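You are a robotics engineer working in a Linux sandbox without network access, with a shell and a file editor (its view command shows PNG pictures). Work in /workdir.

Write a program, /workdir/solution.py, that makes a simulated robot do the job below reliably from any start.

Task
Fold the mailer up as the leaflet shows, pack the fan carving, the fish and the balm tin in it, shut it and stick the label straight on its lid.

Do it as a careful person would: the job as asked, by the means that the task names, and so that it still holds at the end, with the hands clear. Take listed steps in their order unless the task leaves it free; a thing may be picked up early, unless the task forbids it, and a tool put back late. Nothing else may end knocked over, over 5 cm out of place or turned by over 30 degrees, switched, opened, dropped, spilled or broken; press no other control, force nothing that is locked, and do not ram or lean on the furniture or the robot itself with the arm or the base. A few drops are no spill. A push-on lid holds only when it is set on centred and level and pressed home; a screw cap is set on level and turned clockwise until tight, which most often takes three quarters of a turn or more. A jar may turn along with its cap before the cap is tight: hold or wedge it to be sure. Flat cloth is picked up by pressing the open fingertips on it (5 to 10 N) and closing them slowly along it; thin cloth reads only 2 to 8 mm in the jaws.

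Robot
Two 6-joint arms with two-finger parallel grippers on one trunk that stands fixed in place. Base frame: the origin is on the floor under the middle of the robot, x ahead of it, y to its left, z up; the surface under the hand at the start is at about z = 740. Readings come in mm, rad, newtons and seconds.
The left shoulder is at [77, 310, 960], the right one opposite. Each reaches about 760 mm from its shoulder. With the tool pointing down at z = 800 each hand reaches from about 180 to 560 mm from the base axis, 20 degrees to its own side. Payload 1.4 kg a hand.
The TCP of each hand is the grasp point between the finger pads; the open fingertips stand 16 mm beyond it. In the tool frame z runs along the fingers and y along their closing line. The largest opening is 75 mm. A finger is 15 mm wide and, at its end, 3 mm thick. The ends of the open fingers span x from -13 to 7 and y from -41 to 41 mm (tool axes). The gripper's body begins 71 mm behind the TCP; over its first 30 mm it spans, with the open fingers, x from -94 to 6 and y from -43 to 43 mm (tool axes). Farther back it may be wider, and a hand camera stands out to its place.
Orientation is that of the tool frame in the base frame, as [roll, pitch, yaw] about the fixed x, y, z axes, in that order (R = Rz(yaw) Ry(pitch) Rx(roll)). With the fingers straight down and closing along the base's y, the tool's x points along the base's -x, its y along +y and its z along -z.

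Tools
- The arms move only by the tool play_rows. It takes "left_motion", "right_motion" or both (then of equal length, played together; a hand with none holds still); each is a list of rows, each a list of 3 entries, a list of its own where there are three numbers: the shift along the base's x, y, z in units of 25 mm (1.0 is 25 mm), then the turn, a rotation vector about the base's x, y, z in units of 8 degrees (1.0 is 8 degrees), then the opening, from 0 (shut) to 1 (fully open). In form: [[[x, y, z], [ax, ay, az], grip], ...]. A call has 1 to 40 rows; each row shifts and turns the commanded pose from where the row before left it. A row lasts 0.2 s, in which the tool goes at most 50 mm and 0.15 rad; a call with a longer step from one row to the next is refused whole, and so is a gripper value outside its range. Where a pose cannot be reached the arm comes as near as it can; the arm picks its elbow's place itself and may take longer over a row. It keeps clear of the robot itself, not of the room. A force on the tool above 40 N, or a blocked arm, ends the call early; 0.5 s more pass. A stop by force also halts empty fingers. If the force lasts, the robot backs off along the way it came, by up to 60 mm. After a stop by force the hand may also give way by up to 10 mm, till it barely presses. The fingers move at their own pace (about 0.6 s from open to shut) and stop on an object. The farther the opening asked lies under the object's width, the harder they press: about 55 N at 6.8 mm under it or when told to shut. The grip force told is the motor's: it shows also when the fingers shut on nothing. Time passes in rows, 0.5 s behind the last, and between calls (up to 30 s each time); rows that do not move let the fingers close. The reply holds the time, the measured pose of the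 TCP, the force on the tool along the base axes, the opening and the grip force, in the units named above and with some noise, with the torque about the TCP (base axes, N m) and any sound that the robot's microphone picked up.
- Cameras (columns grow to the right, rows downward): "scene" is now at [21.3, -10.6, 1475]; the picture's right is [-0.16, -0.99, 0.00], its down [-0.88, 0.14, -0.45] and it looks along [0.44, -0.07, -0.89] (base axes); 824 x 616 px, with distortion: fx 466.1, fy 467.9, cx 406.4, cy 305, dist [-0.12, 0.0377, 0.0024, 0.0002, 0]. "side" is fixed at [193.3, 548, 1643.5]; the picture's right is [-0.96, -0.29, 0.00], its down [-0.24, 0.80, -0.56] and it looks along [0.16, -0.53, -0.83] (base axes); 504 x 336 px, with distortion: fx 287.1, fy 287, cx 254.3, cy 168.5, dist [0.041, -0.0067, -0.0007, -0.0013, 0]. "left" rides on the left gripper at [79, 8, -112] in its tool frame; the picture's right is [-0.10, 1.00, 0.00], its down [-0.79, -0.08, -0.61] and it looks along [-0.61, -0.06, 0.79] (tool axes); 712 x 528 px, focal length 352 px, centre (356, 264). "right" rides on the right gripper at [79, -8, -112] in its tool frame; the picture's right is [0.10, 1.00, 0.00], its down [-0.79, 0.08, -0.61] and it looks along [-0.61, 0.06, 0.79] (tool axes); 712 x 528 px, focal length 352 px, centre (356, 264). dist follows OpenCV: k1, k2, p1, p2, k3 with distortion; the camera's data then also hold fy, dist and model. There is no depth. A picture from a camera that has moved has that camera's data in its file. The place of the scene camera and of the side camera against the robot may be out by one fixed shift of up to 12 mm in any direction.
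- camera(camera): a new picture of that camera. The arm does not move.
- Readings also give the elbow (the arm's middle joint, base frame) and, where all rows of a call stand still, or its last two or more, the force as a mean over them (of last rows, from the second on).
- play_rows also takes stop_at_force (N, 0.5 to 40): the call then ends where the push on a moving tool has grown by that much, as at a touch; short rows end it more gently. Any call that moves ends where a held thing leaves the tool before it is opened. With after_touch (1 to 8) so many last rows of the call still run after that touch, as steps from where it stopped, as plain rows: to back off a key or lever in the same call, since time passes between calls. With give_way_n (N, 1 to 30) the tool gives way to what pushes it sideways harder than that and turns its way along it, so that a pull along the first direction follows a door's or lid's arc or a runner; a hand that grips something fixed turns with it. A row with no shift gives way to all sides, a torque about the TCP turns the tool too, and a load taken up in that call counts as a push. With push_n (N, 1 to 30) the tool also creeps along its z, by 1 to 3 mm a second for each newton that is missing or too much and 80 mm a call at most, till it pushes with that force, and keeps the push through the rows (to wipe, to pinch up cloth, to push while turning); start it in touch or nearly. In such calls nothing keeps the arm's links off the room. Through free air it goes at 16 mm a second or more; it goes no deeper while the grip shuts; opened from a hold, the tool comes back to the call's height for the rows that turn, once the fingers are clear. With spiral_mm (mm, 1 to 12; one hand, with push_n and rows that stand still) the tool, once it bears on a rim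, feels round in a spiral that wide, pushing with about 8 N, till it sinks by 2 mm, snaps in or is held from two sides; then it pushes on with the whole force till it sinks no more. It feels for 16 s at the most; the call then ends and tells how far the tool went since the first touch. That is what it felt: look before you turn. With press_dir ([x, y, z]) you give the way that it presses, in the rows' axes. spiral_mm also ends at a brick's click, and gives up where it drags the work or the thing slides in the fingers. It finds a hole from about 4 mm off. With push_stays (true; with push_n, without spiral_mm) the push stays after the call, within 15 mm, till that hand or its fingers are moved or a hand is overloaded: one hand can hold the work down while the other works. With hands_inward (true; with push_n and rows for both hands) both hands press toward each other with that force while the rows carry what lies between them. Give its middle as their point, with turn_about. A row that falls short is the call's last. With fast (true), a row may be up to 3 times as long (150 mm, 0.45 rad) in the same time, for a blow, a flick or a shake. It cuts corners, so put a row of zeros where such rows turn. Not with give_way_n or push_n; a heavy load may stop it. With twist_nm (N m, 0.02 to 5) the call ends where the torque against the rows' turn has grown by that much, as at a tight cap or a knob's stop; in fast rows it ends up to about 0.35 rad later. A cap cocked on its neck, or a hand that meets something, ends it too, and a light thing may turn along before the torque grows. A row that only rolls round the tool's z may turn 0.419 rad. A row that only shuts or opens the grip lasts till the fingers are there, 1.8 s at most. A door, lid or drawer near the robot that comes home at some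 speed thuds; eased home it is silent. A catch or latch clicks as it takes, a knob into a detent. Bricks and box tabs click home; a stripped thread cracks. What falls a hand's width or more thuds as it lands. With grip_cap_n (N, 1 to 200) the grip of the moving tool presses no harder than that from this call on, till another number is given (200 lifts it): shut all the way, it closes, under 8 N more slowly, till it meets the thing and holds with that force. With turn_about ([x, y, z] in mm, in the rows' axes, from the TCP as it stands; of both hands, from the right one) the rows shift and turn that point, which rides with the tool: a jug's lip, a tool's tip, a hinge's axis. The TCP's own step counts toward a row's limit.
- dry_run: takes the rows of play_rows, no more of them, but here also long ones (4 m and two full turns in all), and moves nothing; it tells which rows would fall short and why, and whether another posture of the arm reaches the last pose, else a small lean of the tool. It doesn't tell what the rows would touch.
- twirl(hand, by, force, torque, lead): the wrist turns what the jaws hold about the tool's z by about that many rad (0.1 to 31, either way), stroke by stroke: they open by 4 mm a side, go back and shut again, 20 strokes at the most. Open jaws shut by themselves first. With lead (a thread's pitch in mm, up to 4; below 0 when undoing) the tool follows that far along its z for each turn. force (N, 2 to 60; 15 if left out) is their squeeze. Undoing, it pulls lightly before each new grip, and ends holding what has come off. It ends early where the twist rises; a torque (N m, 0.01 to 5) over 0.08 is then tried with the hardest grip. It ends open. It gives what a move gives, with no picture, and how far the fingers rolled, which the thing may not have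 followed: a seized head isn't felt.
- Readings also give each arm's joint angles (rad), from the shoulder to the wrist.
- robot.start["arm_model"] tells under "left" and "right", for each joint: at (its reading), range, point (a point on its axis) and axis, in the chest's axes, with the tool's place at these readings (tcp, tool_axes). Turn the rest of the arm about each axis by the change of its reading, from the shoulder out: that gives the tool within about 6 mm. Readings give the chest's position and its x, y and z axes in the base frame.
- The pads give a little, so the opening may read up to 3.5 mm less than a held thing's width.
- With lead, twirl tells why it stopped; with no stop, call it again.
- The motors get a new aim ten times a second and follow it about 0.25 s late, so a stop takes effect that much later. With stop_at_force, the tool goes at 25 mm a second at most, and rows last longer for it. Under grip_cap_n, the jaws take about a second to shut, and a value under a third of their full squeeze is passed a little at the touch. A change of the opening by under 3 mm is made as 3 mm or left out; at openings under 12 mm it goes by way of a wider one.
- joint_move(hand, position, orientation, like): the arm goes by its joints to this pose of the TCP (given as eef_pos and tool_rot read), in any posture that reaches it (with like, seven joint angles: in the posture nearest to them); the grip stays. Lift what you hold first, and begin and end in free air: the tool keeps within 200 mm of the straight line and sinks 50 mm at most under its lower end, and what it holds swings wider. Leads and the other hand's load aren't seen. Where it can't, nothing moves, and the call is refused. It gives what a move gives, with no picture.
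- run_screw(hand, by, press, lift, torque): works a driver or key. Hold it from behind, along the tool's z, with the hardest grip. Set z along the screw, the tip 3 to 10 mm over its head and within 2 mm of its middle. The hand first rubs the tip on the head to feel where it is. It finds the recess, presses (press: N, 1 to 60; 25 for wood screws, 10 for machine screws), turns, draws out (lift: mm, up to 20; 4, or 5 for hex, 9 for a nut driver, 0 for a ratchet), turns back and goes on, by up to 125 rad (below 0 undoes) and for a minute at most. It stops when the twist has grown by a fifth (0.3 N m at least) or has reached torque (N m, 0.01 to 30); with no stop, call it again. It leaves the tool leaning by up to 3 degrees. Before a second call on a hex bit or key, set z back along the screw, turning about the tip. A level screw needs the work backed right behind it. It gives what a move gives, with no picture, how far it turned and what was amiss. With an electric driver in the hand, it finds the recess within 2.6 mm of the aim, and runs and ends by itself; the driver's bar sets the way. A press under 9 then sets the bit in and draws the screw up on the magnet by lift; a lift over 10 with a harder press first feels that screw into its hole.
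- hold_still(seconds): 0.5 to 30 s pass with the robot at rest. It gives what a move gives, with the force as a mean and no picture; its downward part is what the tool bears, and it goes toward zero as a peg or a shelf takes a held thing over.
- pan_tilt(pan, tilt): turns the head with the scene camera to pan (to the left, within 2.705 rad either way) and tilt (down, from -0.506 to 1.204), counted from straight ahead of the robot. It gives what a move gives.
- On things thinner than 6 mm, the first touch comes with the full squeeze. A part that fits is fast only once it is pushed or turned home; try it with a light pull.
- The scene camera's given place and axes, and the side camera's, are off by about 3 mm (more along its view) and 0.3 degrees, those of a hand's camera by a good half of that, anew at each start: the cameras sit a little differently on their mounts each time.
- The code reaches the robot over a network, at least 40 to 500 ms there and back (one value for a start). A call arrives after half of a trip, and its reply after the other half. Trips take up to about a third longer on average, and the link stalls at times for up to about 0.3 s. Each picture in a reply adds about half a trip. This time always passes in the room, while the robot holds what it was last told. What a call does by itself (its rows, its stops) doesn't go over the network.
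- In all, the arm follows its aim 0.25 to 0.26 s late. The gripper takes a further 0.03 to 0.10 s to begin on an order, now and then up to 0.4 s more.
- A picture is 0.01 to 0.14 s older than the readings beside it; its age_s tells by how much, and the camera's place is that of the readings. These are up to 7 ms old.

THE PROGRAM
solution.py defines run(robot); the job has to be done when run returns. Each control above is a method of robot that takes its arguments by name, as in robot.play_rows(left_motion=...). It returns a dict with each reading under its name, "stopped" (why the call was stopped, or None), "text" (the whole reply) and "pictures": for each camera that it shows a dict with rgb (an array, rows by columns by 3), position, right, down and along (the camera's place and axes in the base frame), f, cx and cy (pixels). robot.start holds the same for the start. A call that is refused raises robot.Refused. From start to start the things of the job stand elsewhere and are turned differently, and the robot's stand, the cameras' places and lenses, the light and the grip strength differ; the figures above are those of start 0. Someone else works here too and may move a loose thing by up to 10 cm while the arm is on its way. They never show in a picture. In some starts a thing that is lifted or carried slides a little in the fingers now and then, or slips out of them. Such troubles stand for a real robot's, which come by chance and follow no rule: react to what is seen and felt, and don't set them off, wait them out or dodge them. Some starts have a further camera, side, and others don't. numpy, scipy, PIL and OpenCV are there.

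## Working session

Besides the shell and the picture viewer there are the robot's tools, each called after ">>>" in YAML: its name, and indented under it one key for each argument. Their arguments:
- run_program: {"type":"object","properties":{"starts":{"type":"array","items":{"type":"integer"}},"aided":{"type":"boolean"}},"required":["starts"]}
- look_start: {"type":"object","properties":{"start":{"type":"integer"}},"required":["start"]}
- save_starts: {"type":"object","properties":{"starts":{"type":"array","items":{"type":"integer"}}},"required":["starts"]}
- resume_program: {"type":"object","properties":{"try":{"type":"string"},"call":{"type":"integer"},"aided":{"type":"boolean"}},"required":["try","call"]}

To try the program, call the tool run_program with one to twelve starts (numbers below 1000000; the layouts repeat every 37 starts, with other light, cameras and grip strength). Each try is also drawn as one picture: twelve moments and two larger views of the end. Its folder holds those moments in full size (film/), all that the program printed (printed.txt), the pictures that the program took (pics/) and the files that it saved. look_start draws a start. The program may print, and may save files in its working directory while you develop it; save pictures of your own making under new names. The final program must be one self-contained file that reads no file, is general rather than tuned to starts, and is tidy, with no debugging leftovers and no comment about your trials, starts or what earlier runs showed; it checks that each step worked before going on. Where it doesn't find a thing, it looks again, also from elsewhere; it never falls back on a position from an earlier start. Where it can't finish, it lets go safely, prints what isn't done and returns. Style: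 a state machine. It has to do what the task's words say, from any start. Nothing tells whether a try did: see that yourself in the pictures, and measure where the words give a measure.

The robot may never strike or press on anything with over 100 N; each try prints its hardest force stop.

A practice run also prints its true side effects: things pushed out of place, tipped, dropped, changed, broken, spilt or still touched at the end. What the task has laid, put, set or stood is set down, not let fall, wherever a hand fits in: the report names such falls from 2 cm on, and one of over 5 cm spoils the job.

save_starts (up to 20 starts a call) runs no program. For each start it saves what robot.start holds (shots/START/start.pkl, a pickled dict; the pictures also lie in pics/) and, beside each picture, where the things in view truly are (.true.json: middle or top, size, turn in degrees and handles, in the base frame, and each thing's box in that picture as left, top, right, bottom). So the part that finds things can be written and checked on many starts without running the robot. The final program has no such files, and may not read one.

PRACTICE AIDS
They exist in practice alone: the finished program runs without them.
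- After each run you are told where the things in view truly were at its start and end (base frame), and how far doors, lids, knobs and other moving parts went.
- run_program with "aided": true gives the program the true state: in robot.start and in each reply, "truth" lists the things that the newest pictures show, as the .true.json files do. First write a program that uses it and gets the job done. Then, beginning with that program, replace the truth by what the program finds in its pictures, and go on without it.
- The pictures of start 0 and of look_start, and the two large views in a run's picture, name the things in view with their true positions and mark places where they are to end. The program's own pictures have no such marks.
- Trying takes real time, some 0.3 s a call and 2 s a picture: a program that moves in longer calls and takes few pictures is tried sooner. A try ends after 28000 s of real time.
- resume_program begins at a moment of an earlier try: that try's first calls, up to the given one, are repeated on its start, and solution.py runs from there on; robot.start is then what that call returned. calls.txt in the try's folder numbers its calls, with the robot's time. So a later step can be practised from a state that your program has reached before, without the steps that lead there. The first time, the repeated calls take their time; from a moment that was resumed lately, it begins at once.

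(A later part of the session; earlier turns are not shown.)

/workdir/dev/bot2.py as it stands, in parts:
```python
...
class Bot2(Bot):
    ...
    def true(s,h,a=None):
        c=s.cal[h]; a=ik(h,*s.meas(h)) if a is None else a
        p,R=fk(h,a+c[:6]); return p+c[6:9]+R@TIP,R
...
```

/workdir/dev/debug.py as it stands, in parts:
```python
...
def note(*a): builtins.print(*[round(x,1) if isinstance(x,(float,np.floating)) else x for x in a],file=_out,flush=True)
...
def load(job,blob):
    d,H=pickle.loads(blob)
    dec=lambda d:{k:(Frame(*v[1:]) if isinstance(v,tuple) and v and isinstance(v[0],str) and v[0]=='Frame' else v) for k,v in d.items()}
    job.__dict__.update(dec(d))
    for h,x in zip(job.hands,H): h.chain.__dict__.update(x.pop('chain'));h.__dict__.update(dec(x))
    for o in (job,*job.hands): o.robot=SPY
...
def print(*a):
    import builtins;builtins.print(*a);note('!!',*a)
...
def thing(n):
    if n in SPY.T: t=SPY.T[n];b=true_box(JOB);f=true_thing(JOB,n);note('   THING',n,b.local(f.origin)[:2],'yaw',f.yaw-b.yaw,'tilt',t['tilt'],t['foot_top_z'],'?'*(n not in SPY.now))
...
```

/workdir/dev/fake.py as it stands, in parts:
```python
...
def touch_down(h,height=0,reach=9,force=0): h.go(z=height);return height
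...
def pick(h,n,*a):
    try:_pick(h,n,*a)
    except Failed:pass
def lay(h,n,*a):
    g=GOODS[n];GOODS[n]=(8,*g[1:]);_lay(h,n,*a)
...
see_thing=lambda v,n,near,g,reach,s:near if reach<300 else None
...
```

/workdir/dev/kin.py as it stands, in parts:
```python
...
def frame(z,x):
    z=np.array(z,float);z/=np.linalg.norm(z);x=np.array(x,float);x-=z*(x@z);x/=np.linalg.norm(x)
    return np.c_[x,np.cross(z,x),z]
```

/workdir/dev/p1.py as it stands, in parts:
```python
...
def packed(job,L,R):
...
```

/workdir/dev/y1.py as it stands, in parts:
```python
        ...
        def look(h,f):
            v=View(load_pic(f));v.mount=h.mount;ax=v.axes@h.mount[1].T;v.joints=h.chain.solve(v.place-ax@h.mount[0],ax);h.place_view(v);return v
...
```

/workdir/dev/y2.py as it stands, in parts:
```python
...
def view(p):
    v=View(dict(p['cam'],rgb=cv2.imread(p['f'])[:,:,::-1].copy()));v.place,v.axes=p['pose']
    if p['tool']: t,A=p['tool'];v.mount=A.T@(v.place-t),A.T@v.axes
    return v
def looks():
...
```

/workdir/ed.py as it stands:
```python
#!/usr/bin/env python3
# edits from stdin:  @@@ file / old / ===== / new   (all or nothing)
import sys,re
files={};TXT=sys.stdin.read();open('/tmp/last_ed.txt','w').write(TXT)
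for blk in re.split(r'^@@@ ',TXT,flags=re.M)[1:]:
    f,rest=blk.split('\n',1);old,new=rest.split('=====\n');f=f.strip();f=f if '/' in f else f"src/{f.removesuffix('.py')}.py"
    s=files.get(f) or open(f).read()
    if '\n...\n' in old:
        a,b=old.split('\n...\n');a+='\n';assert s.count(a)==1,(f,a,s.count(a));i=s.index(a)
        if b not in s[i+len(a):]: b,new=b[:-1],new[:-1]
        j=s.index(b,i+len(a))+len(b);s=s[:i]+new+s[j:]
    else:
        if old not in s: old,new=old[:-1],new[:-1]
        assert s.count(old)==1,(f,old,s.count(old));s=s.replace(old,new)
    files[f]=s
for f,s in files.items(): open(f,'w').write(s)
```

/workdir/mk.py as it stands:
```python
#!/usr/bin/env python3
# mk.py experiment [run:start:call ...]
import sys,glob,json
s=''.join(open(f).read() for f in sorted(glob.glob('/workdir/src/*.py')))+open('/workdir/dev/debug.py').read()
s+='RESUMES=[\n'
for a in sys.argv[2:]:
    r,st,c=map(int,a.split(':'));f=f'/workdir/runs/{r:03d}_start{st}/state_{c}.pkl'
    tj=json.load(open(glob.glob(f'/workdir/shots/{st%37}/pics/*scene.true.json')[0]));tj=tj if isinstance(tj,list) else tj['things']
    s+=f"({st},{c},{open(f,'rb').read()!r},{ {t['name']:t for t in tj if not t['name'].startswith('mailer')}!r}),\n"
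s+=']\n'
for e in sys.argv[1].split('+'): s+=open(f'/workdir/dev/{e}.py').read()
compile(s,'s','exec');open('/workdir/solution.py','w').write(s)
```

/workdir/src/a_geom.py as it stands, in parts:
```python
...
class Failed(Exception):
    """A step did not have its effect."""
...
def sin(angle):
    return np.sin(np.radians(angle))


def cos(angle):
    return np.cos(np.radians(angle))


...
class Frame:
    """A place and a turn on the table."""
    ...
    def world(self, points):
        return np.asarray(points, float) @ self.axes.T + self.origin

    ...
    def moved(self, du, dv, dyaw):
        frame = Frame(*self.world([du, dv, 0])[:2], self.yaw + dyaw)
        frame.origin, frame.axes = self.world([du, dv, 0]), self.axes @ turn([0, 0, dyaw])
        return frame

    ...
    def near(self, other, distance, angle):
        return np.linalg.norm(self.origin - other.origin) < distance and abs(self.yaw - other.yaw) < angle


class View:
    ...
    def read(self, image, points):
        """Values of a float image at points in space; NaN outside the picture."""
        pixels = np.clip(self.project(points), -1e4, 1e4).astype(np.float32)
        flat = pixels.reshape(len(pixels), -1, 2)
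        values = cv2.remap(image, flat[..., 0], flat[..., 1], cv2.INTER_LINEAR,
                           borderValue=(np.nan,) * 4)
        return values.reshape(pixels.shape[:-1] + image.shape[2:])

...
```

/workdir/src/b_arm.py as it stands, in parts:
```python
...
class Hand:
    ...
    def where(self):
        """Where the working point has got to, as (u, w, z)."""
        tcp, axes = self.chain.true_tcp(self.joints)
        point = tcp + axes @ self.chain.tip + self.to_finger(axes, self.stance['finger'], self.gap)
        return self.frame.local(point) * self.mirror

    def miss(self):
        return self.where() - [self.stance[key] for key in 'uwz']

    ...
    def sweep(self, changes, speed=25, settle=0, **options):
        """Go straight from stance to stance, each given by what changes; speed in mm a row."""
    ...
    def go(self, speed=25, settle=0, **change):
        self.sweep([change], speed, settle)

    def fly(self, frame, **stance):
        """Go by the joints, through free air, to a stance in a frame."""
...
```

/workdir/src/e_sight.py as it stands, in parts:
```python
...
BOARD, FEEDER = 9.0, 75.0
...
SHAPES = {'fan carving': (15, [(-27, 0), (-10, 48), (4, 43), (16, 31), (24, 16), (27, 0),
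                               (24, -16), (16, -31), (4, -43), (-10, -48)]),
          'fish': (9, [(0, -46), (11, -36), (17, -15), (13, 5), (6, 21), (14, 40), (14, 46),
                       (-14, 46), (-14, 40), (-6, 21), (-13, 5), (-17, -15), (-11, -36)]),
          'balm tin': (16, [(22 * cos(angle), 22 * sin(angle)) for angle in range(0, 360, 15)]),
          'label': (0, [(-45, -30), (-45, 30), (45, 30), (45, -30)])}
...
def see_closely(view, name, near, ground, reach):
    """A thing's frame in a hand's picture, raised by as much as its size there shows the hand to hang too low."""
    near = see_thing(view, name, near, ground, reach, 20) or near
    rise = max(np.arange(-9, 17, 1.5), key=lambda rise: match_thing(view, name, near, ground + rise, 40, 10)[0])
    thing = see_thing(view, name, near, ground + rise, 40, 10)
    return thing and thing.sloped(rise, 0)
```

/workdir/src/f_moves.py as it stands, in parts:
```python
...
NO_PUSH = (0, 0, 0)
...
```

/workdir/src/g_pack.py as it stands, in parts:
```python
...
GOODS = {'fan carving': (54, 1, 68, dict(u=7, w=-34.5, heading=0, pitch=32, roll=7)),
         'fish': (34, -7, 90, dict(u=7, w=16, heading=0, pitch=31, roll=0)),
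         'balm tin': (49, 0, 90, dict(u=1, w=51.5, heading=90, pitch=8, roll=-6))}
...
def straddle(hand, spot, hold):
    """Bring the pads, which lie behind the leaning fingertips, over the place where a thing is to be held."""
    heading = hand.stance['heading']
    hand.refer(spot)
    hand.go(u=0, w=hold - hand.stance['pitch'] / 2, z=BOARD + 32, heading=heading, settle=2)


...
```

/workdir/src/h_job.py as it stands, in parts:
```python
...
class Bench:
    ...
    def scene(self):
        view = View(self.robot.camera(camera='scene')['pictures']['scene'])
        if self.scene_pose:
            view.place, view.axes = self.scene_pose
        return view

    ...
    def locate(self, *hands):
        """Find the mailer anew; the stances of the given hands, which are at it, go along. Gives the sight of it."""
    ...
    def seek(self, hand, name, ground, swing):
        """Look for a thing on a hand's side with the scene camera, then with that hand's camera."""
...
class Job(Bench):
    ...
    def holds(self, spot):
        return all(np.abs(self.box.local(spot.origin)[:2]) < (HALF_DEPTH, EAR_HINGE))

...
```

View /tmp/m.jpg

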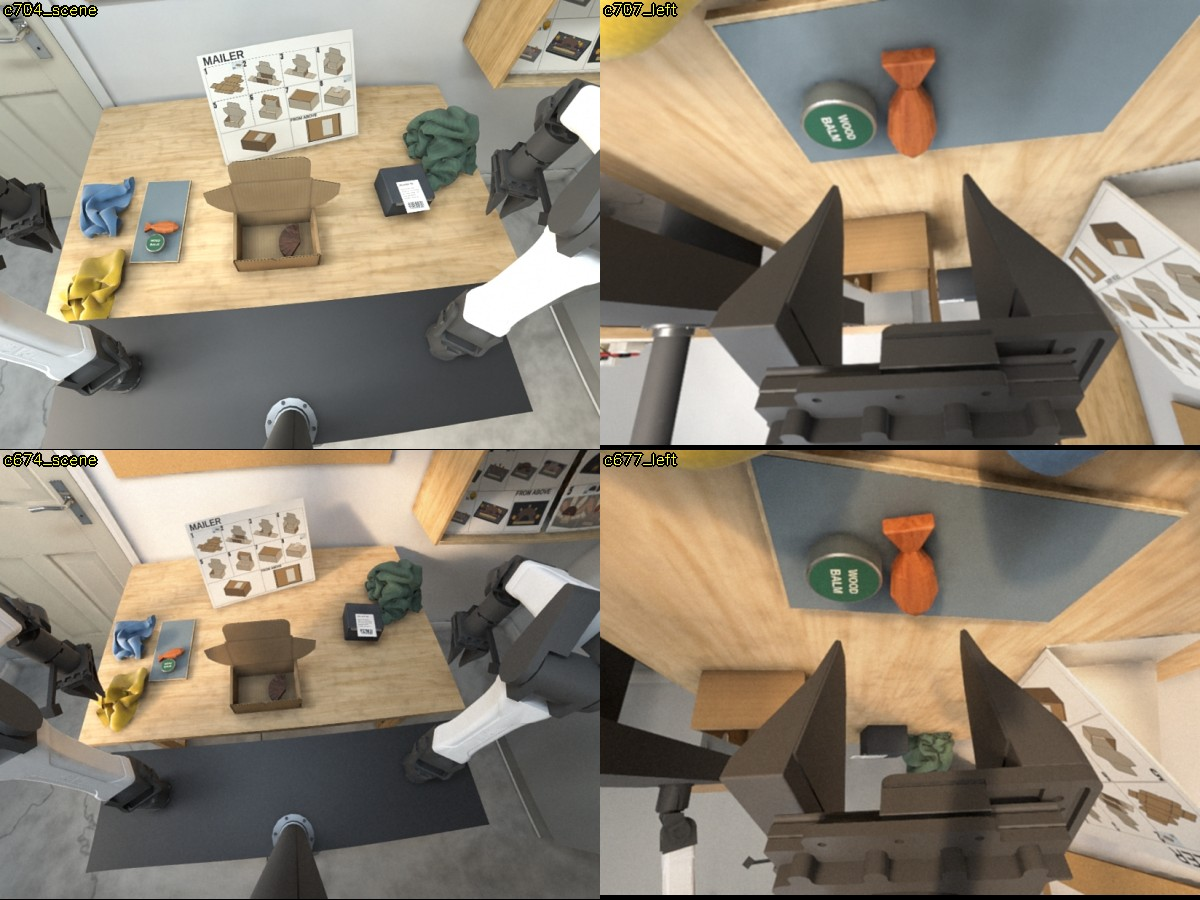

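```bash
cd /workdir && ./ed.py <<'E'
@@@ src/g_pack.py
def hover(hand, name, spot):
=====
def half_turn(spot):
    """The turn, none or a half one, after which a thing's frame suits the wrist."""
    return (spot.yaw + 25) % 180 - 25 - spot.yaw


def space_between(spots, names):
    """How far apart two things lie, and the way that leads the first one away from the second."""
    ways = np.array([(cos(angle), sin(angle), 0) for angle in range(0, 360, 5)])
    first, second = [spots[name].world([(*corner, 0) for corner in SHAPES[name][1]]) @ ways.T for name in names]
    spaces = first.min(0) - second.max(0)
    return spaces.max(), ways[spaces.argmax()]


def nudge(hand, spot, shift):
    """Slide a thing along under the fingertips; gives the frame at which it should then lie."""
    turned = spot.moved(0, -5, half_turn(spot))
    u, w, _ = shift @ turned.axes * hand.mirror
    hand.fly(turned, u=0, w=0, z=60, heading=90, pitch=12, gap=12)
    touch_down(hand, BOARD + 20, 24, force=4)
    hand.sweep([dict(push=(0, 0, -2)), dict(u=u, w=w, speed=5), dict(push=NO_PUSH), dict(z=60, speed=10)])
    return spot.moved(*(shift @ spot.axes)[:2], 0)


def make_room(hand, spots, name):
    """Where no finger fits between a thing and its neighbour, slide the narrower one off; tells whether it did."""
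    for other in spots:
        if other != name and spots[other]:
            pair = sorted((name, other), key=lambda each: GOODS[each][0])
            space, way = space_between(spots, pair)
            if space < 22:
                spots[pair[0]] = nudge(hand, spots[pair[0]], way * (40 - space))
                return True
    return False


def hover(hand, name, spot):
@@@ src/h_job.py
        for name, spot in spots.items():
            if spot is None:
                raise Failed(f'the {name} is not in sight')
            if not self.holds(spot):
                self.fetch(name, spot)
            self.packed.add(name)
=====
        for name in list(spots):
            if spots[name] is None:
                raise Failed(f'the {name} is not in sight')
            if not self.holds(spots[name]):
                self.fetch(name, spots)
            self.packed.add(name)
            del spots[name]
@@@ src/h_job.py
    def fetch(self, name, spot):
        """Take a thing that was seen at a frame, after a closer look, and lay it in the box."""
        hand = self.left
        for _ in range(4):
            flip = (spot.yaw + 25) % 180 - 25 - spot.yaw
            hold = GOODS[name][1] * cos(flip)
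            hover(hand, name, spot.moved(0, 0, flip))
            seen = see_closely(hand.look(), name, spot, BOARD, 120)
            if seen and seen.near(spot, 25, 15):
                straddle(hand, seen.moved(0, 0, flip), hold)
                spot, seen = seen, see_thing(hand.look(), name, seen, BOARD, 120, 20)
                if seen and seen.near(spot, 12, 10):
                    pick(hand, name)
                    self.locate()
                    return lay(hand, name, self.box, hold)
            if seen is None:
                break
            spot = seen
=====
    def fetch(self, name, spots):
        """Take one of the things that were seen at some frames, after a closer look, and lay it in the box."""
        hand = self.left
        for _ in range(6):
            spot, flip = spots[name], half_turn(spots[name])
            hold = GOODS[name][1] * cos(flip)
            hover(hand, name, spot.moved(0, 0, flip))
            spots[name] = seen = see_closely(hand.look(), name, spot, BOARD, 120)
            if seen and seen.near(spot, 25, 15) and not make_room(hand, spots, name):
                straddle(hand, seen.moved(0, 0, flip), hold)
                spots[name] = see_thing(hand.look(), name, seen, BOARD, 120, 20)
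                if spots[name] and spots[name].near(seen, 12, 10):
                    pick(hand, name)
                    self.locate()
                    return lay(hand, name, self.box, hold)
            if spots[name] is None:
                break
@@@ dev/fake.py
Frame(520 if n!='label' else 460,s.lane+325*h.side)
=====
Frame({'label':460,'fish':500,'balm tin':455,'fan carving':610}[n],s.lane+325*h.side)
E
python3 dev/fake.py
cat > /tmp/g.py <<'E'
__name__='x';exec(open('/workdir/dev/y2.py').read())
cv2.setNumThreads(1);np.set_printoptions(precision=1,suppress=True)
k=int(sys.argv[1]);keys=list(D)[k::2];S={};R={}
for d,n,kind,p,t in looks():
    if d not in keys: continue
    if kind=='scene': S.setdefault(d,{})[n]=see_thing(view(p),n,t,BOARD,60,20)
    if kind=='hover' and n!='balm tin' and all(S[d].values()):
        seen=see_closely(view(p),n,S[d][n],BOARD,120);o={'fish':'balm tin','fan carving':'fish'}[n]
        if seen: R.setdefault(n,[]).append((round(float(space_between({**S[d],n:seen},(n,o))[0]),1),d[5:]))
for n,r in R.items(): r.sort();print(n,len(r),r[:7],r[len(r)//2],r[-1])
E
for k in 0 1; do OMP_NUM_THREADS=1 python3 /tmp/g.py $k > /tmp/h_$k.txt 2>&1 & done; wait; cat /tmp/h_?.txt
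python3 -c "
import json,glob
tj=json.load(open(glob.glob('/workdir/shots/14/pics/*scene.true.json')[0]));tj=tj if isinstance(tj,list) else tj['things']
for t in tj:
    if not t['name'].startswith('mailer'): print({k:v for k,v in t.items() if k in('name','centre','size','yaw','foot_top_z')})"
```

```text
Not done: sticking the label on straight
300 -170 889.0 {('touch_down', 'l'): 3, ('grip_back_ear', 'l'): 4, ('leave_back_ear', 'l'): 7, ('hover', 'l'): 3, ('straddle', 'l'): 4, ('pick', 'l'): 4, ('lay', 'l'): 4, ('start_tuck', 'r'): 4, ('fold_tuck', 'r'): 3, ('leave_tuck', 'r'): 6, ('fold_wing', 'r'): 20, ('leave_wing', 'r'): 13}
Not done: sticking the label on straight
345 30 888.8000000000001 {('touch_down', 'l'): 8, ('hover', 'l'): 10, ('straddle', 'l'): 9, ('pick', 'l'): 9, ('lay', 'l'): 9, ('hold_lid', 'l'): 15, ('fold_wing', 'r'): 4, ('crease_wings', 'l'): 7, ('fold_wing', 'l'): 19, ('leave_wing', 'l'): 9}
Not done: sticking the label on straight
320 -70 891.4000000000001 {('touch_down', 'l'): 3, ('hover', 'l'): 4, ('straddle', 'l'): 4, ('pick', 'l'): 4, ('lay', 'l'): 4, ('hold_lid', 'l'): 7, ('fold_wing', 'r'): 16, ('fold_wing', 'l'): 8, ('leave_wing', 'r'): 6}
fan carving 53 [(30.1, '084_start1'), (30.8, '093_start135'), (30.9, '086_start49'), (30.9, '092_start32'), (31.0, '089_start120'), (31.0, '092_start125'), (31.0, '093_start125')] (33.5, '085_start5') (41.3, '083_start31')
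fish 50 [(-0.1, '082_start26'), (6.3, '093_start133'), (35.0, '093_start135'), (35.2, '089_start120'), (35.4, '087_start11'), (35.5, '086_start49'), (35.5, '089_start116')] (37.5, '084_start58') (103.9, '087_start34')
fan carving 54 [(28.0, '088_start103'), (28.3, '087_start35'), (30.0, '092_start35'), (30.3, '086_start61'), (30.8, '087_start32'), (31.0, '093_start130'), (31.3, '092_start128')] (33.6, '084_start36') (40.2, '083_start23')
fish 54 [(33.7, '088_start103'), (34.2, '087_start35'), (34.2, '092_start35'), (34.4, '086_start61'), (34.7, '085_start4'), (34.7, '089_start119'), (35.0, '088_start105')] (37.2, '089_start113') (85.4, '085_start2')
{'name': 'fan carving', 'centre': [524.0, 304.0, 757.0], 'size': [97.0, 54.0, 16.0], 'yaw': -94.0, 'foot_top_z': [749.0, 765.0]}
{'name': 'fish', 'centre': [445.0, 310.0, 757.0], 'size': [92.0, 35.0, 17.0], 'yaw': -94.0, 'foot_top_z': [749.0, 766.0]}
{'name': 'balm tin', 'centre': [365.0, 315.0, 757.0], 'size': [49.0, 49.0, 16.0], 'yaw': -94.0, 'foot_top_z': [749.0, 765.0]}
{'name': 'label', 'centre': [411.0, -349.0, 815.0], 'size': [60.0, 90.0, 0.0], 'yaw': -86.0, 'foot_top_z': [814.0, 816.0]}
{'name': 'order board', 'centre': [445.0, 310.0, 744.0], 'size': [130.0, 250.0, 9.0], 'yaw': -94.0, 'foot_top_z': [740.0, 749.0]}
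```

```bash
cd /workdir && ./mk.py full 93:125:701 93:133:671
```

```text
(no output)
```

>>> resume_program:
  try: "093_start125"
  call: 701
  aided: true

```text
start 125: the program ran to its end; ended at 1173 s after 416 calls; force stops 0; side effects: none; picture: runs/094_start125/film.png
truly, at the start (base frame, mm): mailer middle [281.0, -20.0, 741.0], turned -86.0 degrees; fan carving middle [524.0, 304.0, 757.0], turned -94.0 degrees; mailer inside top [285.0, -19.0, 743.0], turned -86.0 degrees; fish middle [445.0, 310.0, 757.0], turned -94.0 degrees; balm tin middle [365.0, 315.0, 757.0], turned -94.0 degrees; label middle [411.0, -349.0, 815.0], turned -86.0 degrees; order board middle [445.0, 310.0, 744.0], turned -94.0 degrees; mailer front wall middle [184.0, -27.0, 741.0], turned to 0.0 degrees (shut 90.0, open 0.0); mailer right outer wall middle [292.0, -154.0, 741.0], turned to 0.0 degrees (shut 90.0, open 0.0); mailer back wall middle [379.0, -12.0, 741.0], turned to -0.0 degrees (shut 90.0, open 0.0); mailer right front ear middle [194.0, -150.0, 741.0], turned to -0.0 degrees (shut 90.0, open 0.0); mailer left inner wall middle [264.0, 194.0, 741.0], turned to 0.0 degrees (shut 90.0, open 0.0); mailer left back ear middle [368.0, 110.0, 741.0], turned to 0.0 degrees (shut 90.0, open 0.0); mailer right back ear middle [387.0, -134.0, 741.0], turned to 0.0 degrees (shut 90.0, open 0.0); mailer right wall top middle [295.0, -194.0, 741.0], turned to 0.0 degrees (shut 90.0, open 0.0); mailer left wall top middle [267.0, 155.0, 741.0], turned to 0.0 degrees (shut 90.0, open 0.0)
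truly, at the end (base frame, mm): mailer middle [332.0, 8.0, 741.0], turned -90.0 degrees; fan carving middle [343.0, -30.0, 751.0], turned -16.0 degrees; mailer inside top [336.0, 8.0, 743.0], turned -90.0 degrees; fish middle [336.0, 22.0, 751.0], turned 1.0 degrees; balm tin middle [329.0, 63.0, 751.0], turned -92.0 degrees; label middle [328.0, -11.0, 814.0], turned -88.0 degrees; yellow duster middle [258.0, 466.0, 758.0], its own corners [[168.0, 504.0, 741.0], [149.0, 459.0, 741.0], [348.0, 465.0, 741.0], [298.0, 535.0, 743.0]], 31% lying open; label feeder middle [449.0, -347.0, 777.0], turned -86.0 degrees; blue duster middle [483.0, 474.0, 755.0], its own corners [[460.0, 467.0, 746.0], [415.0, 442.0, 741.0], [594.0, 446.0, 741.0], [590.0, 570.0, 741.0]], 35% lying open; order board middle [445.0, 309.0, 744.0], turned -94.0 degrees; green t-shirt middle [608.0, -509.0, 784.0], its own corners (two of the hem, then the upper outer ends) [[600.0, -416.0, 743.0], [627.0, -520.0, 742.0], [479.0, -429.0, 752.0], [667.0, -441.0, 741.0]], the middle of its top edge [576.0, -620.0, 744.0], 12% lying open; mailer left wall top middle [332.0, 104.0, 815.0], turned to 86.0 degrees (shut 90.0, open 0.0); mailer left outer wall middle [332.0, 107.0, 778.0], turned to 89.6 degrees (shut 90.0, open 0.0); mailer left front ear middle [298.0, 104.0, 777.0], turned to 89.6 degrees (shut 90.0, open 0.0); mailer right wall top middle [332.0, -87.0, 815.0], turned to 88.9 degrees (shut 90.0, open 0.0); mailer left inner wall middle [332.0, 100.0, 779.0], turned to 93.4 degrees (shut 90.0, open 0.0)
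truly, parts that move: mailer front wall turns from 90 (shut) to 0 (open) degrees: 0 at the start, 0 to 90 on the way, 89.4 at the end; mailer right outer wall turns from 90 (shut) to 0 (open) degrees: 0 at the start, 0 to 90.4 on the way, 89.6 at the end; mailer back wall turns from 90 (shut) to 0 (open) degrees: -0 at the start, -0 to 92.2 on the way, 90.7 at the end; mailer right front ear turns from 90 (shut) to 0 (open) degrees: -0 at the start, -0 to 172 on the way, 89.6 at the end; mailer left inner wall turns from 90 (shut) to 0 (open) degrees: 0 at the start, 0 to 137.6 on the way, 93.4 at the end; mailer left back ear turns from 90 (shut) to 0 (open) degrees: 0 at the start, 0 to 172 on the way, 89.6 at the end; mailer right back ear turns from 90 (shut) to 0 (open) degrees: 0 at the start, 0 to 172 on the way, 89.6 at the end; mailer right wall top turns from 90 (shut) to 0 (open) degrees: 0 at the start, -1.1 to 90.8 on the way, 88.9 at the end
Setback in pack: the fish is not where it was
The mailer is packed, shut and labelled.
```

>>> resume_program:
  try: "093_start133"
  call: 671
  aided: true

```text
start 133: the program ran to its end; ended at 1426 s after 369 calls; force stops 0; side effects: none; picture: runs/095_start133/film.png
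truly, at the start (base frame, mm): mailer middle [362.0, 27.0, 741.0], turned -96.0 degrees; fan carving middle [614.0, 365.0, 757.0], turned -91.0 degrees; mailer inside top [366.0, 27.0, 743.0], turned -96.0 degrees; fish middle [534.0, 368.0, 757.0], turned -91.0 degrees; balm tin middle [454.0, 369.0, 757.0], turned -91.0 degrees; label middle [513.0, -291.0, 815.0], turned -97.0 degrees; yellow duster middle [358.0, 516.0, 758.0], its own corners [[267.0, 554.0, 741.0], [249.0, 509.0, 741.0], [448.0, 515.0, 741.0], [398.0, 585.0, 743.0]], 31% lying open; mailer right inner wall middle [341.0, -186.0, 741.0], turned to 0.0 degrees (shut 90.0, open 0.0); label feeder middle [551.0, -296.0, 777.0], turned -97.0 degrees; mailer right wall top middle [345.0, -147.0, 741.0], turned to 0.0 degrees (shut 90.0, open 0.0); mailer right outer wall middle [349.0, -107.0, 741.0], turned to 0.0 degrees (shut 90.0, open 0.0); mailer right front ear middle [254.0, -85.0, 741.0], turned to -0.0 degrees (shut 90.0, open 0.0); mailer right back ear middle [446.0, -104.0, 741.0], turned to 0.0 degrees (shut 90.0, open 0.0); mailer left inner wall middle [384.0, 240.0, 741.0], turned to 0.0 degrees (shut 90.0, open 0.0); mailer right lid wing middle [544.0, -106.0, 741.0], turned to 0.0 degrees (shut 90.0, open 0.0); order board middle [534.0, 367.0, 744.0], turned -91.0 degrees
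truly, at the end (base frame, mm): mailer middle [351.0, 35.0, 741.0], turned -90.0 degrees; fan carving middle [362.0, -8.0, 751.0], turned -19.0 degrees; mailer inside top [355.0, 35.0, 743.0], turned -90.0 degrees; fish middle [357.0, 45.0, 751.0], turned 1.0 degrees; balm tin middle [352.0, 84.0, 751.0], turned -88.0 degrees; label middle [355.0, 17.0, 815.0], turned -90.0 degrees; yellow duster middle [358.0, 516.0, 758.0], its own corners [[267.0, 554.0, 741.0], [249.0, 509.0, 741.0], [448.0, 515.0, 741.0], [398.0, 585.0, 743.0]], 31% lying open; order board middle [534.0, 367.0, 744.0], turned -91.0 degrees; label feeder middle [551.0, -296.0, 777.0], turned -97.0 degrees; mailer left wall top middle [350.0, 131.0, 815.0], turned to 85.6 degrees (shut 90.0, open 0.0); mailer left front ear middle [316.0, 130.0, 777.0], turned to 89.6 degrees (shut 90.0, open 0.0); mailer left outer wall middle [350.0, 134.0, 778.0], turned to 89.6 degrees (shut 90.0, open 0.0); blue duster middle [583.0, 524.0, 755.0], its own corners [[560.0, 517.0, 746.0], [515.0, 492.0, 741.0], [694.0, 496.0, 741.0], [690.0, 620.0, 741.0]], 35% lying open; mailer left inner wall middle [350.0, 127.0, 779.0], turned to 93.8 degrees (shut 90.0, open 0.0); mailer left back ear middle [383.0, 131.0, 776.0], turned to 89.6 degrees (shut 90.0, open 0.0); mailer left lid wing middle [352.0, 106.0, 790.0], turned to 126.4 degrees (shut 90.0, open 0.0)
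truly, parts that move: mailer right inner wall turns from 90 (shut) to 0 (open) degrees: 0 at the start, 0 to 139.8 on the way, 91.4 at the end; mailer right wall top turns from 90 (shut) to 0 (open) degrees: 0 at the start, 0 to 90.6 on the way, 88.1 at the end; mailer right outer wall turns from 90 (shut) to 0 (open) degrees: 0 at the start, 0 to 90.4 on the way, 89.6 at the end; mailer right front ear turns from 90 (shut) to 0 (open) degrees: -0 at the start, -0 to 172 on the way, 89.6 at the end; mailer right back ear turns from 90 (shut) to 0 (open) degrees: 0 at the start, 0 to 172 on the way, 89.6 at the end; mailer left inner wall turns from 90 (shut) to 0 (open) degrees: 0 at the start, -0.1 to 140.6 on the way, 93.8 at the end; mailer right lid wing turns from 90 (shut) to 0 (open) degrees: 0 at the start, 0 to 172 on the way, 102.9 at the end; mailer left wall top turns from 90 (shut) to 0 (open) degrees: 0 at the start, -1.1 to 91.1 on the way, 85.6 at the end
The mailer is packed, shut and labelled.
```

```bash
cd /workdir; for r in 094_start125 095_start133; do echo == $r; grep -v NEAR runs/$r/out.txt | cut -d'|' -f1 | sed -n '1,/check_packing/p' | grep -v "^[0-9]* lay\|touch_down" | cut -c1-130; done
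```

```text
== 094_start125
702 LOC 347 5 -0 moved [-0.   0.3] err [-0.8 -1.9  0. ] [50] 
703 SEE fish 0.72 at 419 308 -6 err [-0.4  1.3  0. ] 
704 SEE balm tin 0.76 at 374 318 0 err [1.3 0.8 4. ] 
706 hover* l t763 at [-8.9 26.4 80.5] miss [1.1 1.4 0.5] F [-2.2  0.1  1.1] p-3 gap 60.5 
707 SEE fish 0.91 at 418 315 -6 err [-2.9  8.8  0. ] 
707 SEE fish 0.91 at 418 315 -6 err [-2.9  8.8  0. ] 
709 nudge* l t766 at [-1.5  0.3 59.4] miss [-1.5  0.3 -0.6] F [ 4.6 -0.1 -0.9] p-1 gap 12.4 
727 nudge l t779 at [34.6  2.9 59.9] miss [-0.8  2.3 -0.1] F [ 1.8  0.9 -2.8] p-1 gap 12.4 
729 hover* l t781 at [-10.9  26.1  79.6] miss [-0.9  1.1 -0.4] F [-5.2 -2.4  0.2] p-4 gap 60.2 
730 SEE fish 0.90 at 427 316 -6 err [-2.1 10.5  0. ] 
730 SEE fish 0.90 at 427 317 -6 err [-2.1 12.   0. ] 
732 hover* l t784 at [-11.8  26.2  79.5] miss [-1.8  1.2 -0.5] F [ 5.3  1.8 -1. ] p-4 gap 60.2 
733 SEE fish 0.89 at 426 318 -6 err [-3.1 12.5  0.5] 
733 SEE fish 0.89 at 426 318 -6 err [-3.1 12.5  0.5] 
735 nudge* l t787 at [-1.1 -0.7 59.7] miss [-1.1 -0.7 -0.3] F [ 5.3  1.  -0.6] p-1 gap 12.4 
757 nudge l t802 at [25.4  2.1 59.6] miss [-1.9  1.8 -0.4] F [ 0.1  1.3 -3.3] p-1 gap 12.4 
759 hover* l t804 at [-12.2  26.   80.6] miss [-2.2  1.   0.6] F [-6.  -2.2  0.1] p-3 gap 60.5 
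760 SEE fish 0.90 at 432 317 -6 err [-2.3 11.7  0.5] 
760 SEE fish 0.90 at 432 317 -6 err [-2.3 11.7  0.5] 
762 nudge* l t807 at [-0.4  0.  58.3] miss [-0.4  0.  -1.7] F [ 5.8  1.3 -1.4] p-2 gap 12.4 
784 nudge l t822 at [19.7  2.3 59.9] miss [-1.8  2.1 -0.1] F [ 0.1  0.1 -2.4] p-1 gap 12.4 
786 hover* l t824 at [-11.6  26.   80.5] miss [-1.6  1.   0.5] F [-5.7 -2.3 -0.2] p-4 gap 60.2 
787 SEE fish 0.90 at 434 317 -6 err [-1.8 11.7  0.5] 
787 SEE fish 0.90 at 434 316 -6 err [-2.2 10.2  0.5] 
789 nudge* l t827 at [-1.1 -0.6 59.1] miss [-1.1 -0.6 -0.9] F [ 6.2  0.  -1.7] p-2 gap 12.2 
809 nudge l t840 at [18.2  2.7 60.7] miss [-1.3  2.5  0.7] F [ 1.3  0.7 -2.8] p-1 gap 12.2 
811 hover* l t842 at [-9.9 27.2 80.5] miss [0.1 2.2 0.5] F [-5.  -1.8  1.7] p-4 gap 60.5 
812 SEE fish 0.89 at 435 316 -6 err [-2.2 10.2  0.5] 
812 SEE fish 0.89 at 435 316 -6 err [-2.2 10.2  0.5] 
814 nudge* l t846 at [-1.8  0.9 60.4] miss [-1.8  0.9  0.4] F [ 4.9  0.2 -1.1] p-1 gap 12.4 
834 nudge l t859 at [15.1  3.3 60.3] miss [-3.4  3.1  0.3] F [ 1.  -0.6 -2.6] p-1 gap 12.4 
!! Setback in pack: the fish is not where it was
== saved 834 -> recover t859
836 let_go l t860 at [443.6 313.7  60.1] miss [-5.9  1.1 -0.2] F [ 0.5 -0.3 -1.8] p-2 gap 28.4 
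838 let_go l t863 at [448.9 313.  149.7] miss [-0.6  0.4 -0.3] F [ 0.   0.  -2.3] p-1 gap 28.4 
840 let_go l t866 at [447.4 451.8 151.2] miss [-2.1  1.8  1.2] F [-2.  -1.6 -0.3] p-2 gap 28.4 
842 recover* l t870 at [298.4 450.9 180.3] miss [-1.6  0.9  0.3] F [4.  1.8 0.8] p-0 gap 28.4 
843 FIT
== saved 843 -> pack t870
844 LOC 347 5 -1 moved [-0.   0.3] err [-0.8 -1.6 -0.1] [50] 
845 SEE fish 0.72 at 437 306 -6 err [-0.3  1.   0. ] 
846 SEE balm tin 0.76 at 374 318 0 err [1.3 0.8 4. ] 
848 hover* l t877 at [-11.   26.7  80.3] miss [-1.   1.7  0.3] F [-4.7 -1.2  0.1] p-3 gap 60.5 
849 SEE fish 0.89 at 435 314 -6 err [-2.3  8.   0. ] 
849 SEE fish 0.89 at 435 315 -6 err [-2.3  9.5  0. ] 
851 straddle l t881 at [ -3.5 -21.9  39.2] miss [-3.5  0.6 -1.8] F [-5.8 -0.2  0.9] p-4 gap 60.5 
852 SEE fish 0.87 at 435 313 -6 err [-2.8  7.5  0. ] 
874 pick l t895 at [ -2.4 -21.9   7.8] miss [-2.4  0.6  2.2] F [-0.5 -0.2 -0.2] p-4 gap 33.8 
876 pick l t897 at [ -2.7 -21.6  49.8] miss [-2.7  0.9  0.6] F [-0.1 -0.5 -3. ] p-4 gap 33.8 
877 LOC 347 5 -0 moved [ 0.  -0.5] err [-0.8 -2.1 -0. ] [49] 
909 hover* l t929 at [-12.3  24.7  81.1] miss [-2.3 -0.3  1.1] F [-4.  -1.9 -0.3] p6 gap 73.7 
910 SEE balm tin 0.87 at 370 319 0 err [-2.3  2.   4. ] 
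910 SEE balm tin 0.87 at 371 318 0 err [-1.7  1.1  4. ] 
912 straddle l t931 at [-0.3 -3.3 40.6] miss [-0.3  0.7 -0.4] F [-0.5  0.3  2.7] p6 gap 73.7 
913 SEE balm tin 0.72 at 370 316 0 err [-2.6 -1.5  4. ] 
921 pick l t938 at [-2.3 -1.6 14.5] miss [-2.3  2.4  1.7] F [ 0.5 -0.3 -0.4] p6 gap 48.6 
923 pick l t940 at [-1.5 -2.1 57.3] miss [-1.5  1.9  1.1] F [ 0.5  0.5 -2.4] p6 gap 48.6 
924 LOC 347 5 -0 moved [-0.  0.] err [-0.8 -2.1  0.1] [50] 
== saved 952 -> check_packing t963
== 095_start133
672 LOC 352 49 0 moved [0.3 0. ] err [-0.2 -2.1 -0.1] [49] 
673 SEE fish 0.63 at 515 371 14 err [-0.4  2.8 -1. ] 
674 SEE balm tin 0.67 at 470 372 0 err [ 1.7  0.8 -3. ] 
676 hover* l t929 at [-10.7  25.6  80.7] miss [-0.7  0.6  0.7] F [-6.6 -1.3  0.7] p8 gap 60.0 
677 SEE fish 0.67 at 515 367 14 err [-1.  -1.2 -0.5] 
677 SEE fish 0.72 at 512 378 14 err [-1.4  9.8 -0.5] 
679 nudge* l t934 at [-0.2 -1.5 60.7] miss [-0.2 -1.5  0.7] F [-7.7 -0.9 -0.5] p3 gap 12.2 
707 nudge l t960 at [36.7  1.9 59.1] miss [-1.   1.6 -0.9] F [ 0.9 -0.2 -2.7] p3 gap 12.2 
709 hover* l t963 at [-12.9  25.6  78.7] miss [-2.9  0.6 -1.3] F [ 7.4  3.3 -0.1] p8 gap 60.2 
710 SEE fish 0.74 at 530 382 13 err [0.  9.3 0. ] 
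710 SEE fish 0.74 at 529 383 13 err [ 0.  10.8  0. ] 
712 nudge* l t968 at [-3.   0.2 58.2] miss [-3.   0.2 -1.8] F [ 8.   2.  -1.2] p2 gap 12.1 
744 nudge l t996 at [16.8  0.7 58.6] miss [-1.6  1.6 -1.4] F [ 3.   0.  -3.1] p2 gap 12.1 
746 hover* l t998 at [-13.1  27.   79.3] miss [-3.1  2.  -0.7] F [-0.1 -0.6 -3.1] p7 gap 59.7 
747 SEE fish 0.73 at 534 384 13 err [-0.2 11.   0. ] 
747 SEE fish 0.73 at 534 384 13 err [-0.2 11.   0. ] 
749 straddle l t1004 at [ -2.  -22.6  39.2] miss [-2.  -0.1 -1.8] F [2.6 0.2 0.8] p7 gap 59.7 
750 SEE fish 0.65 at 534 384 13 err [-0.2 10.5  0. ] 
778 pick l t1030 at [ -4.1 -23.1   2.8] miss [-4.1 -0.6  1.6] F [ 7.4  2.1 -0.1] p7 gap 33.5 
780 pick l t1032 at [ -2.7 -24.3  44.4] miss [-2.7 -1.8 -0.3] F [ 5.4  0.9 -1.7] p7 gap 33.5 
781 LOC 352 49 0 moved [0. 0.] err [-0.1 -2.1 -0.1] [49] 
811 hover* l t1071 at [-11.9  24.1  80.9] miss [-1.9 -0.9  0.9] F [-5.2 -2.1  0.8] p6 gap 74.5 
812 SEE balm tin 0.79 at 467 371 0 err [-1.9 -0.6 -3. ] 
812 SEE balm tin 0.79 at 467 372 0 err [-1.8  0.4 -3. ] 
814 straddle l t1074 at [-2.8 -3.9 41.9] miss [-2.8  0.1  0.9] F [-0.6  0.   1.1] p6 gap 74.5 
815 SEE balm tin 0.59 at 466 372 0 err [-2.4 -0.  -3. ] 
825 pick l t1086 at [-0.4 -2.6 13.1] miss [-0.4  1.4  3.3] F [-2.  -1.4  1.1] p6 gap 48.3 
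827 pick l t1089 at [-2.1 -2.6 54.3] miss [-2.1  1.4  0.2] F [ 0.2 -0.5 -2.7] p6 gap 48.3 
828 LOC 352 50 0 moved [-0.   0.8] err [-0.  -1.7 -0.2] [48] 
== saved 854 -> check_packing t1119
```

```bash
cd /workdir && for r in 094_start125 095_start133; do echo == $r; grep -v NEAR runs/$r/out.txt | cut -d'|' -f1 | sed -n '7,36p' | cut -c1-110; done; python3 - <<'E'
import pickle
for r in('094_start125','095_start133'):
    L=pickle.load(open(f'/workdir/runs/{r}/log.pkl','rb'));o=None
    for n,k,rep in L:
        if k=='loc' or n>790: continue
        for t in rep.get('truth') or []:
            if t['name']=='fish':
                c=(t['centre'],t['yaw'],t['tilt'],t['foot_top_z'])
                if c!=o: print(r,n,k,c)
                o=c
E
```

```text
== 094_start125
709 nudge* l t766 at [-1.5  0.3 59.4] miss [-1.5  0.3 -0.6] F [ 4.6 -0.1 -0.9] p-1 gap 12.4 
711 touch_down l t767 at [-1.2  0.7 36. ] miss [-1.2  0.7 -0. ] F [0.3 1.4 1.8] p-1 gap 12.4 
713 touch_down l t769 at [-0.2  0.5 28.1] miss [-0.2  0.5  0.1] F [0.3 1.1 2.2] p-1 gap 12.4 
715 touch_down l t770 at [-0.5  0.7 26.9] miss [-0.5  0.7  0.2] F [0.1 0.9 1.4] p-1 gap 12.4 
717 touch_down l t771 at [-0.7  0.6 25.4] miss [-0.7  0.6 -0.1] F [0.1 0.3 2.8] p-1 gap 12.4 
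719 touch_down l t772 at [-1.   0.3 23.8] miss [-1.   0.3 -0.4] F [-0.2  0.6  2.4] p-1 gap 12.4 
721 touch_down l t773 at [-0.8  0.6 23.2] miss [-0.8  0.6  0.4] F [-0.1  0.8  2.9] p-1 gap 12.4 
723 touch_down l t774 at [-1.2  1.4 21.5] miss [-1.2  1.4 -0. ] F [-4.1 -0.2  3.1] p-1 gap 12.4 
725 touch_down l t775 at [-1.2  1.1 21.5] miss [-1.2  1.1  1.3] F [-3.5  0.5  4.2] p-1 gap 12.4 
727 nudge l t779 at [34.6  2.9 59.9] miss [-0.8  2.3 -0.1] F [ 1.8  0.9 -2.8] p-1 gap 12.4 
729 hover* l t781 at [-10.9  26.1  79.6] miss [-0.9  1.1 -0.4] F [-5.2 -2.4  0.2] p-4 gap 60.2 
730 SEE fish 0.90 at 427 316 -6 err [-2.1 10.5  0. ] 
730 SEE fish 0.90 at 427 317 -6 err [-2.1 12.   0. ] 
732 hover* l t784 at [-11.8  26.2  79.5] miss [-1.8  1.2 -0.5] F [ 5.3  1.8 -1. ] p-4 gap 60.2 
733 SEE fish 0.89 at 426 318 -6 err [-3.1 12.5  0.5] 
733 SEE fish 0.89 at 426 318 -6 err [-3.1 12.5  0.5] 
735 nudge* l t787 at [-1.1 -0.7 59.7] miss [-1.1 -0.7 -0.3] F [ 5.3  1.  -0.6] p-1 gap 12.4 
737 touch_down l t789 at [ 0.  -0.5 35.7] miss [ 0.  -0.5 -0.3] F [-0.1  0.2  2.2] p-1 gap 12.4 
739 touch_down l t790 at [-0.1  0.2 28.4] miss [-0.1  0.2  0.1] F [-0.1  0.9  2.8] p-1 gap 12.4 
741 touch_down l t791 at [-0.9 -0.2 27.2] miss [-0.9 -0.2  0.2] F [0.  0.3 1.5] p-1 gap 12.4 
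743 touch_down l t792 at [-1.   0.3 26.7] miss [-1.   0.3  1. ] F [-1.3  0.6  2.1] p-1 gap 12.4 
745 touch_down l t793 at [-0.7 -0.4 25.2] miss [-0.7 -0.4  0.9] F [-0.3  0.   2.4] p-1 gap 12.4 
747 touch_down l t794 at [-1.1  0.5 23.4] miss [-1.1  0.5  0.3] F [-0.9  0.6  2.3] p-1 gap 12.4 
749 touch_down l t795 at [-0.9  0.3 21.7] miss [-0.9  0.3 -0.1] F [-0.2 -0.3  2.3] p-1 gap 12.4 
751 touch_down l t796 at [-2.1  0.8 20.1] miss [-2.1  0.8 -0.3] F [-0.4 -0.6  2.3] p-1 gap 12.4 
753 touch_down l t797 at [-1.6  0.3 19.8] miss [-1.6  0.3  0.6] F [-4.9 -0.3  3.8] p-1 gap 12.4 
755 touch_down l t798 at [-1.9  0.4 19.4] miss [-1.9  0.4  1.5] F [0.8 0.  7.2] p-1 gap 12.4 
757 nudge l t802 at [25.4  2.1 59.6] miss [-1.9  1.8 -0.4] F [ 0.1  1.3 -3.3] p-1 gap 12.4 
759 hover* l t804 at [-12.2  26.   80.6] miss [-2.2  1.   0.6] F [-6.  -2.2  0.1] p-3 gap 60.5 
760 SEE fish 0.90 at 432 317 -6 err [-2.3 11.7  0.5] 
== 095_start133
679 nudge* l t934 at [-0.2 -1.5 60.7] miss [-0.2 -1.5  0.7] F [-7.7 -0.9 -0.5] p3 gap 12.2 
681 touch_down l t936 at [-0.2  0.1 36.5] miss [-0.2  0.1  0.5] F [-1.1 -0.3  2.8] p3 gap 12.2 
683 touch_down l t938 at [-1.3 -0.1 27.7] miss [-1.3 -0.1  0.2] F [-0.7 -0.2  2.3] p3 gap 12.2 
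685 touch_down l t940 at [-0.6 -0.3 25.9] miss [-0.6 -0.3 -0.2] F [-1.   1.2  1.6] p3 gap 12.2 
687 touch_down l t942 at [-1.5  0.3 24.4] miss [-1.5  0.3 -0.4] F [1.1 0.5 1.9] p3 gap 12.2 
689 touch_down l t943 at [-1.2 -0.  23.9] miss [-1.2 -0.   0.3] F [-0.7  0.3  2.1] p3 gap 12.2 
691 touch_down l t945 at [-1.2 -0.1 23.1] miss [-1.2 -0.1  0.8] F [-1.3 -0.6  1.8] p3 gap 12.2 
693 touch_down l t946 at [-1.2 -0.1 21.1] miss [-1.2 -0.1  0.1] F [-0.8  0.   2.4] p3 gap 12.2 
695 touch_down l t948 at [-1.  -0.2 19.7] miss [-1.  -0.2  0. ] F [-0.1  0.2  2.5] p3 gap 12.2 
697 touch_down l t950 at [-0.7 -0.3 19. ] miss [-0.7 -0.3  0.7] F [-1.9 -0.4  2.3] p3 gap 12.2 
699 touch_down l t951 at [-1.6 -0.1 17.2] miss [-1.6 -0.1  0.2] F [-1.   0.   1.2] p3 gap 12.2 
701 touch_down l t953 at [-1.2  0.1 16.7] miss [-1.2  0.1  1. ] F [-1.2  0.   2.8] p3 gap 12.2 
703 touch_down l t954 at [-1.2  0.2 15.5] miss [-1.2  0.2  1.1] F [-0.1 -0.8  3.8] p3 gap 12.2 
705 touch_down l t956 at [-1.1  0.2 15.2] miss [-1.1  0.2  2.1] F [-0.5  0.4  4.9] p3 gap 12.2 
707 nudge l t960 at [36.7  1.9 59.1] miss [-1.   1.6 -0.9] F [ 0.9 -0.2 -2.7] p3 gap 12.2 
709 hover* l t963 at [-12.9  25.6  78.7] miss [-2.9  0.6 -1.3] F [ 7.4  3.3 -0.1] p8 gap 60.2 
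710 SEE fish 0.74 at 530 382 13 err [0.  9.3 0. ] 
710 SEE fish 0.74 at 529 383 13 err [ 0.  10.8  0. ] 
712 nudge* l t968 at [-3.   0.2 58.2] miss [-3.   0.2 -1.8] F [ 8.   2.  -1.2] p2 gap 12.1 
714 touch_down l t970 at [-2.3 -0.  35.4] miss [-2.3 -0.  -0.6] F [-4.3 -0.2  1.1] p2 gap 12.1 
716 touch_down l t972 at [-1.7  0.1 29.2] miss [-1.7  0.1  0.6] F [-0.1 -0.2  1.6] p2 gap 12.1 
718 touch_down l t973 at [-1.7  0.5 27.1] miss [-1.7  0.5 -0.2] F [-0.2  0.6  2.9] p2 gap 12.1 
720 touch_down l t975 at [-1.9  0.6 25.4] miss [-1.9  0.6 -0.6] F [-6.1 -0.2  1.1] p2 gap 12.1 
722 touch_down l t977 at [-1.7  0.6 24.5] miss [-1.7  0.6 -0.2] F [-0.5 -0.4  1.5] p2 gap 12.1 
724 touch_down l t978 at [-2.   0.3 22.6] miss [-2.   0.3 -0.8] F [-6.1 -0.4  1.4] p2 gap 12.1 
726 touch_down l t980 at [-1.8  0.4 21.7] miss [-1.8  0.4 -0.3] F [-2.8  0.   1. ] p2 gap 12.1 
728 touch_down l t982 at [-1.6  0.4 21.3] miss [-1.6  0.4  0.5] F [-0.6  0.1  2.1] p3 gap 12.1 
730 touch_down l t983 at [-1.5  0.6 20. ] miss [-1.5  0.6  0.5] F [-0.6 -0.2  2.1] p3 gap 12.1 
732 touch_down l t985 at [-1.4 -0.1 18.9] miss [-1.4 -0.1  0.7] F [-1.3  0.7  1.8] p3 gap 12.1 
734 touch_down l t986 at [-1.3  0.4 17.7] miss [-1.3  0.4  0.8] F [-0.8  0.1  2.3] p3 gap 12.1 
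094_start125 702 camera ([414.0, 301.0, 757.0], -96.0, 0, [749.0, 766.0])
094_start125 727 play_rows ([422.0, 300.0, 757.0], -96.0, 0, [749.0, 766.0])
094_start125 757 play_rows ([427.0, 300.0, 757.0], -96.0, 0, [749.0, 766.0])
094_start125 784 play_rows ([429.0, 300.0, 757.0], -96.0, 0, [749.0, 766.0])
095_start133 672 camera ([503.0, 364.0, 757.0], -75.0, 0, [749.0, 766.0])
095_start133 707 play_rows ([519.0, 368.0, 757.0], -77.0, 0, [749.0, 766.0])
095_start133 744 play_rows ([524.0, 369.0, 757.0], -77.0, 0, [749.0, 766.0])
095_start133 774 play_rows ([524.0, 368.0, 757.0], -77.0, 0, [749.0, 766.0])
095_start133 778 play_rows ([521.0, 368.0, 757.0], -79.0, 0, [749.0, 766.0])
095_start133 780 play_rows ([522.0, 368.0, 799.0], -79.0, 0, [790.0, 807.0])
095_start133 781 camera ([522.0, 368.0, 800.0], -79.0, 0, [791.0, 808.0])
095_start133 783 play_rows ([322.0, 67.0, 844.0], -3.0, 1, [835.0, 853.0])
095_start133 785 play_rows ([343.0, 69.0, 844.0], -2.0, 1, [835.0, 853.0])
095_start133 787 play_rows ([342.0, 69.0, 772.0], -3.0, 1, [763.0, 781.0])
095_start133 789 play_rows ([342.0, 70.0, 768.0], -3.0, 2, [759.0, 778.0])
```

```bash
cd /workdir && ./ed.py <<'E'
@@@ src/g_pack.py
    """Slide a thing along under the fingertips; gives the frame at which it should then lie."""
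    turned = spot.moved(0, -5, half_turn(spot))
    u, w, _ = shift @ turned.axes * hand.mirror
    hand.fly(turned, u=0, w=0, z=60, heading=90, pitch=12, gap=12)
    touch_down(hand, BOARD + 20, 24, force=4)
    hand.sweep([dict(push=(0, 0, -2)), dict(u=u, w=w, speed=5), dict(push=NO_PUSH), dict(z=60, speed=10)])
=====
    """Slide a thing along under the fingertips, leading them by their lag; gives the frame where it should then lie."""
    hand.fly(spot.moved(0, -10, half_turn(spot)), u=0, w=0, z=60, heading=90, pitch=12, gap=12)
    touch_down(hand, BOARD + 18, 24, force=4)
    hand.go(push=(0, 0, -1.5))
    for _ in range(2):
        u, w, _ = shift @ hand.frame.axes * hand.mirror - hand.miss()
        hand.go(u=u, w=w, speed=5)
    u, w, _ = hand.where()
    hand.sweep([dict(u=u, w=w), dict(z=60, push=NO_PUSH)], speed=8)
E
cat > dev/nudge.py <<'E'
def experiment(job,left,right):
    spots={n:job.seek(left,n,BOARD,180) for n in('fish','balm tin')};thing('fish')
    hover(left,'fish',spots['fish']);spots['fish']=see_closely(left.look(),'fish',spots['fish'],BOARD,120)
    note('space',*space_between(spots,('fish','balm tin')));make_room(left,spots,'fish')
    hover(left,'fish',spots['fish']);spots['fish']=see_closely(left.look(),'fish',spots['fish'],BOARD,120)
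    note('space',*space_between(spots,('fish','balm tin')));thing('fish');job.state=None
E
python3 dev/fake.py | cut -c1-60; ./mk.py nudge 93:125:701 93:133:671
```

```text
Not done: sticking the label on straight
300 -170 892.4000000000001 {('touch_down', 'l'): 3, ('grip_b
Not done: sticking the label on straight
345 30 892.4000000000001 {('touch_down', 'l'): 8, ('hover', 
Not done: sticking the label on straight
320 -70 894.8000000000001 {('touch_down', 'l'): 3, ('hover',
```

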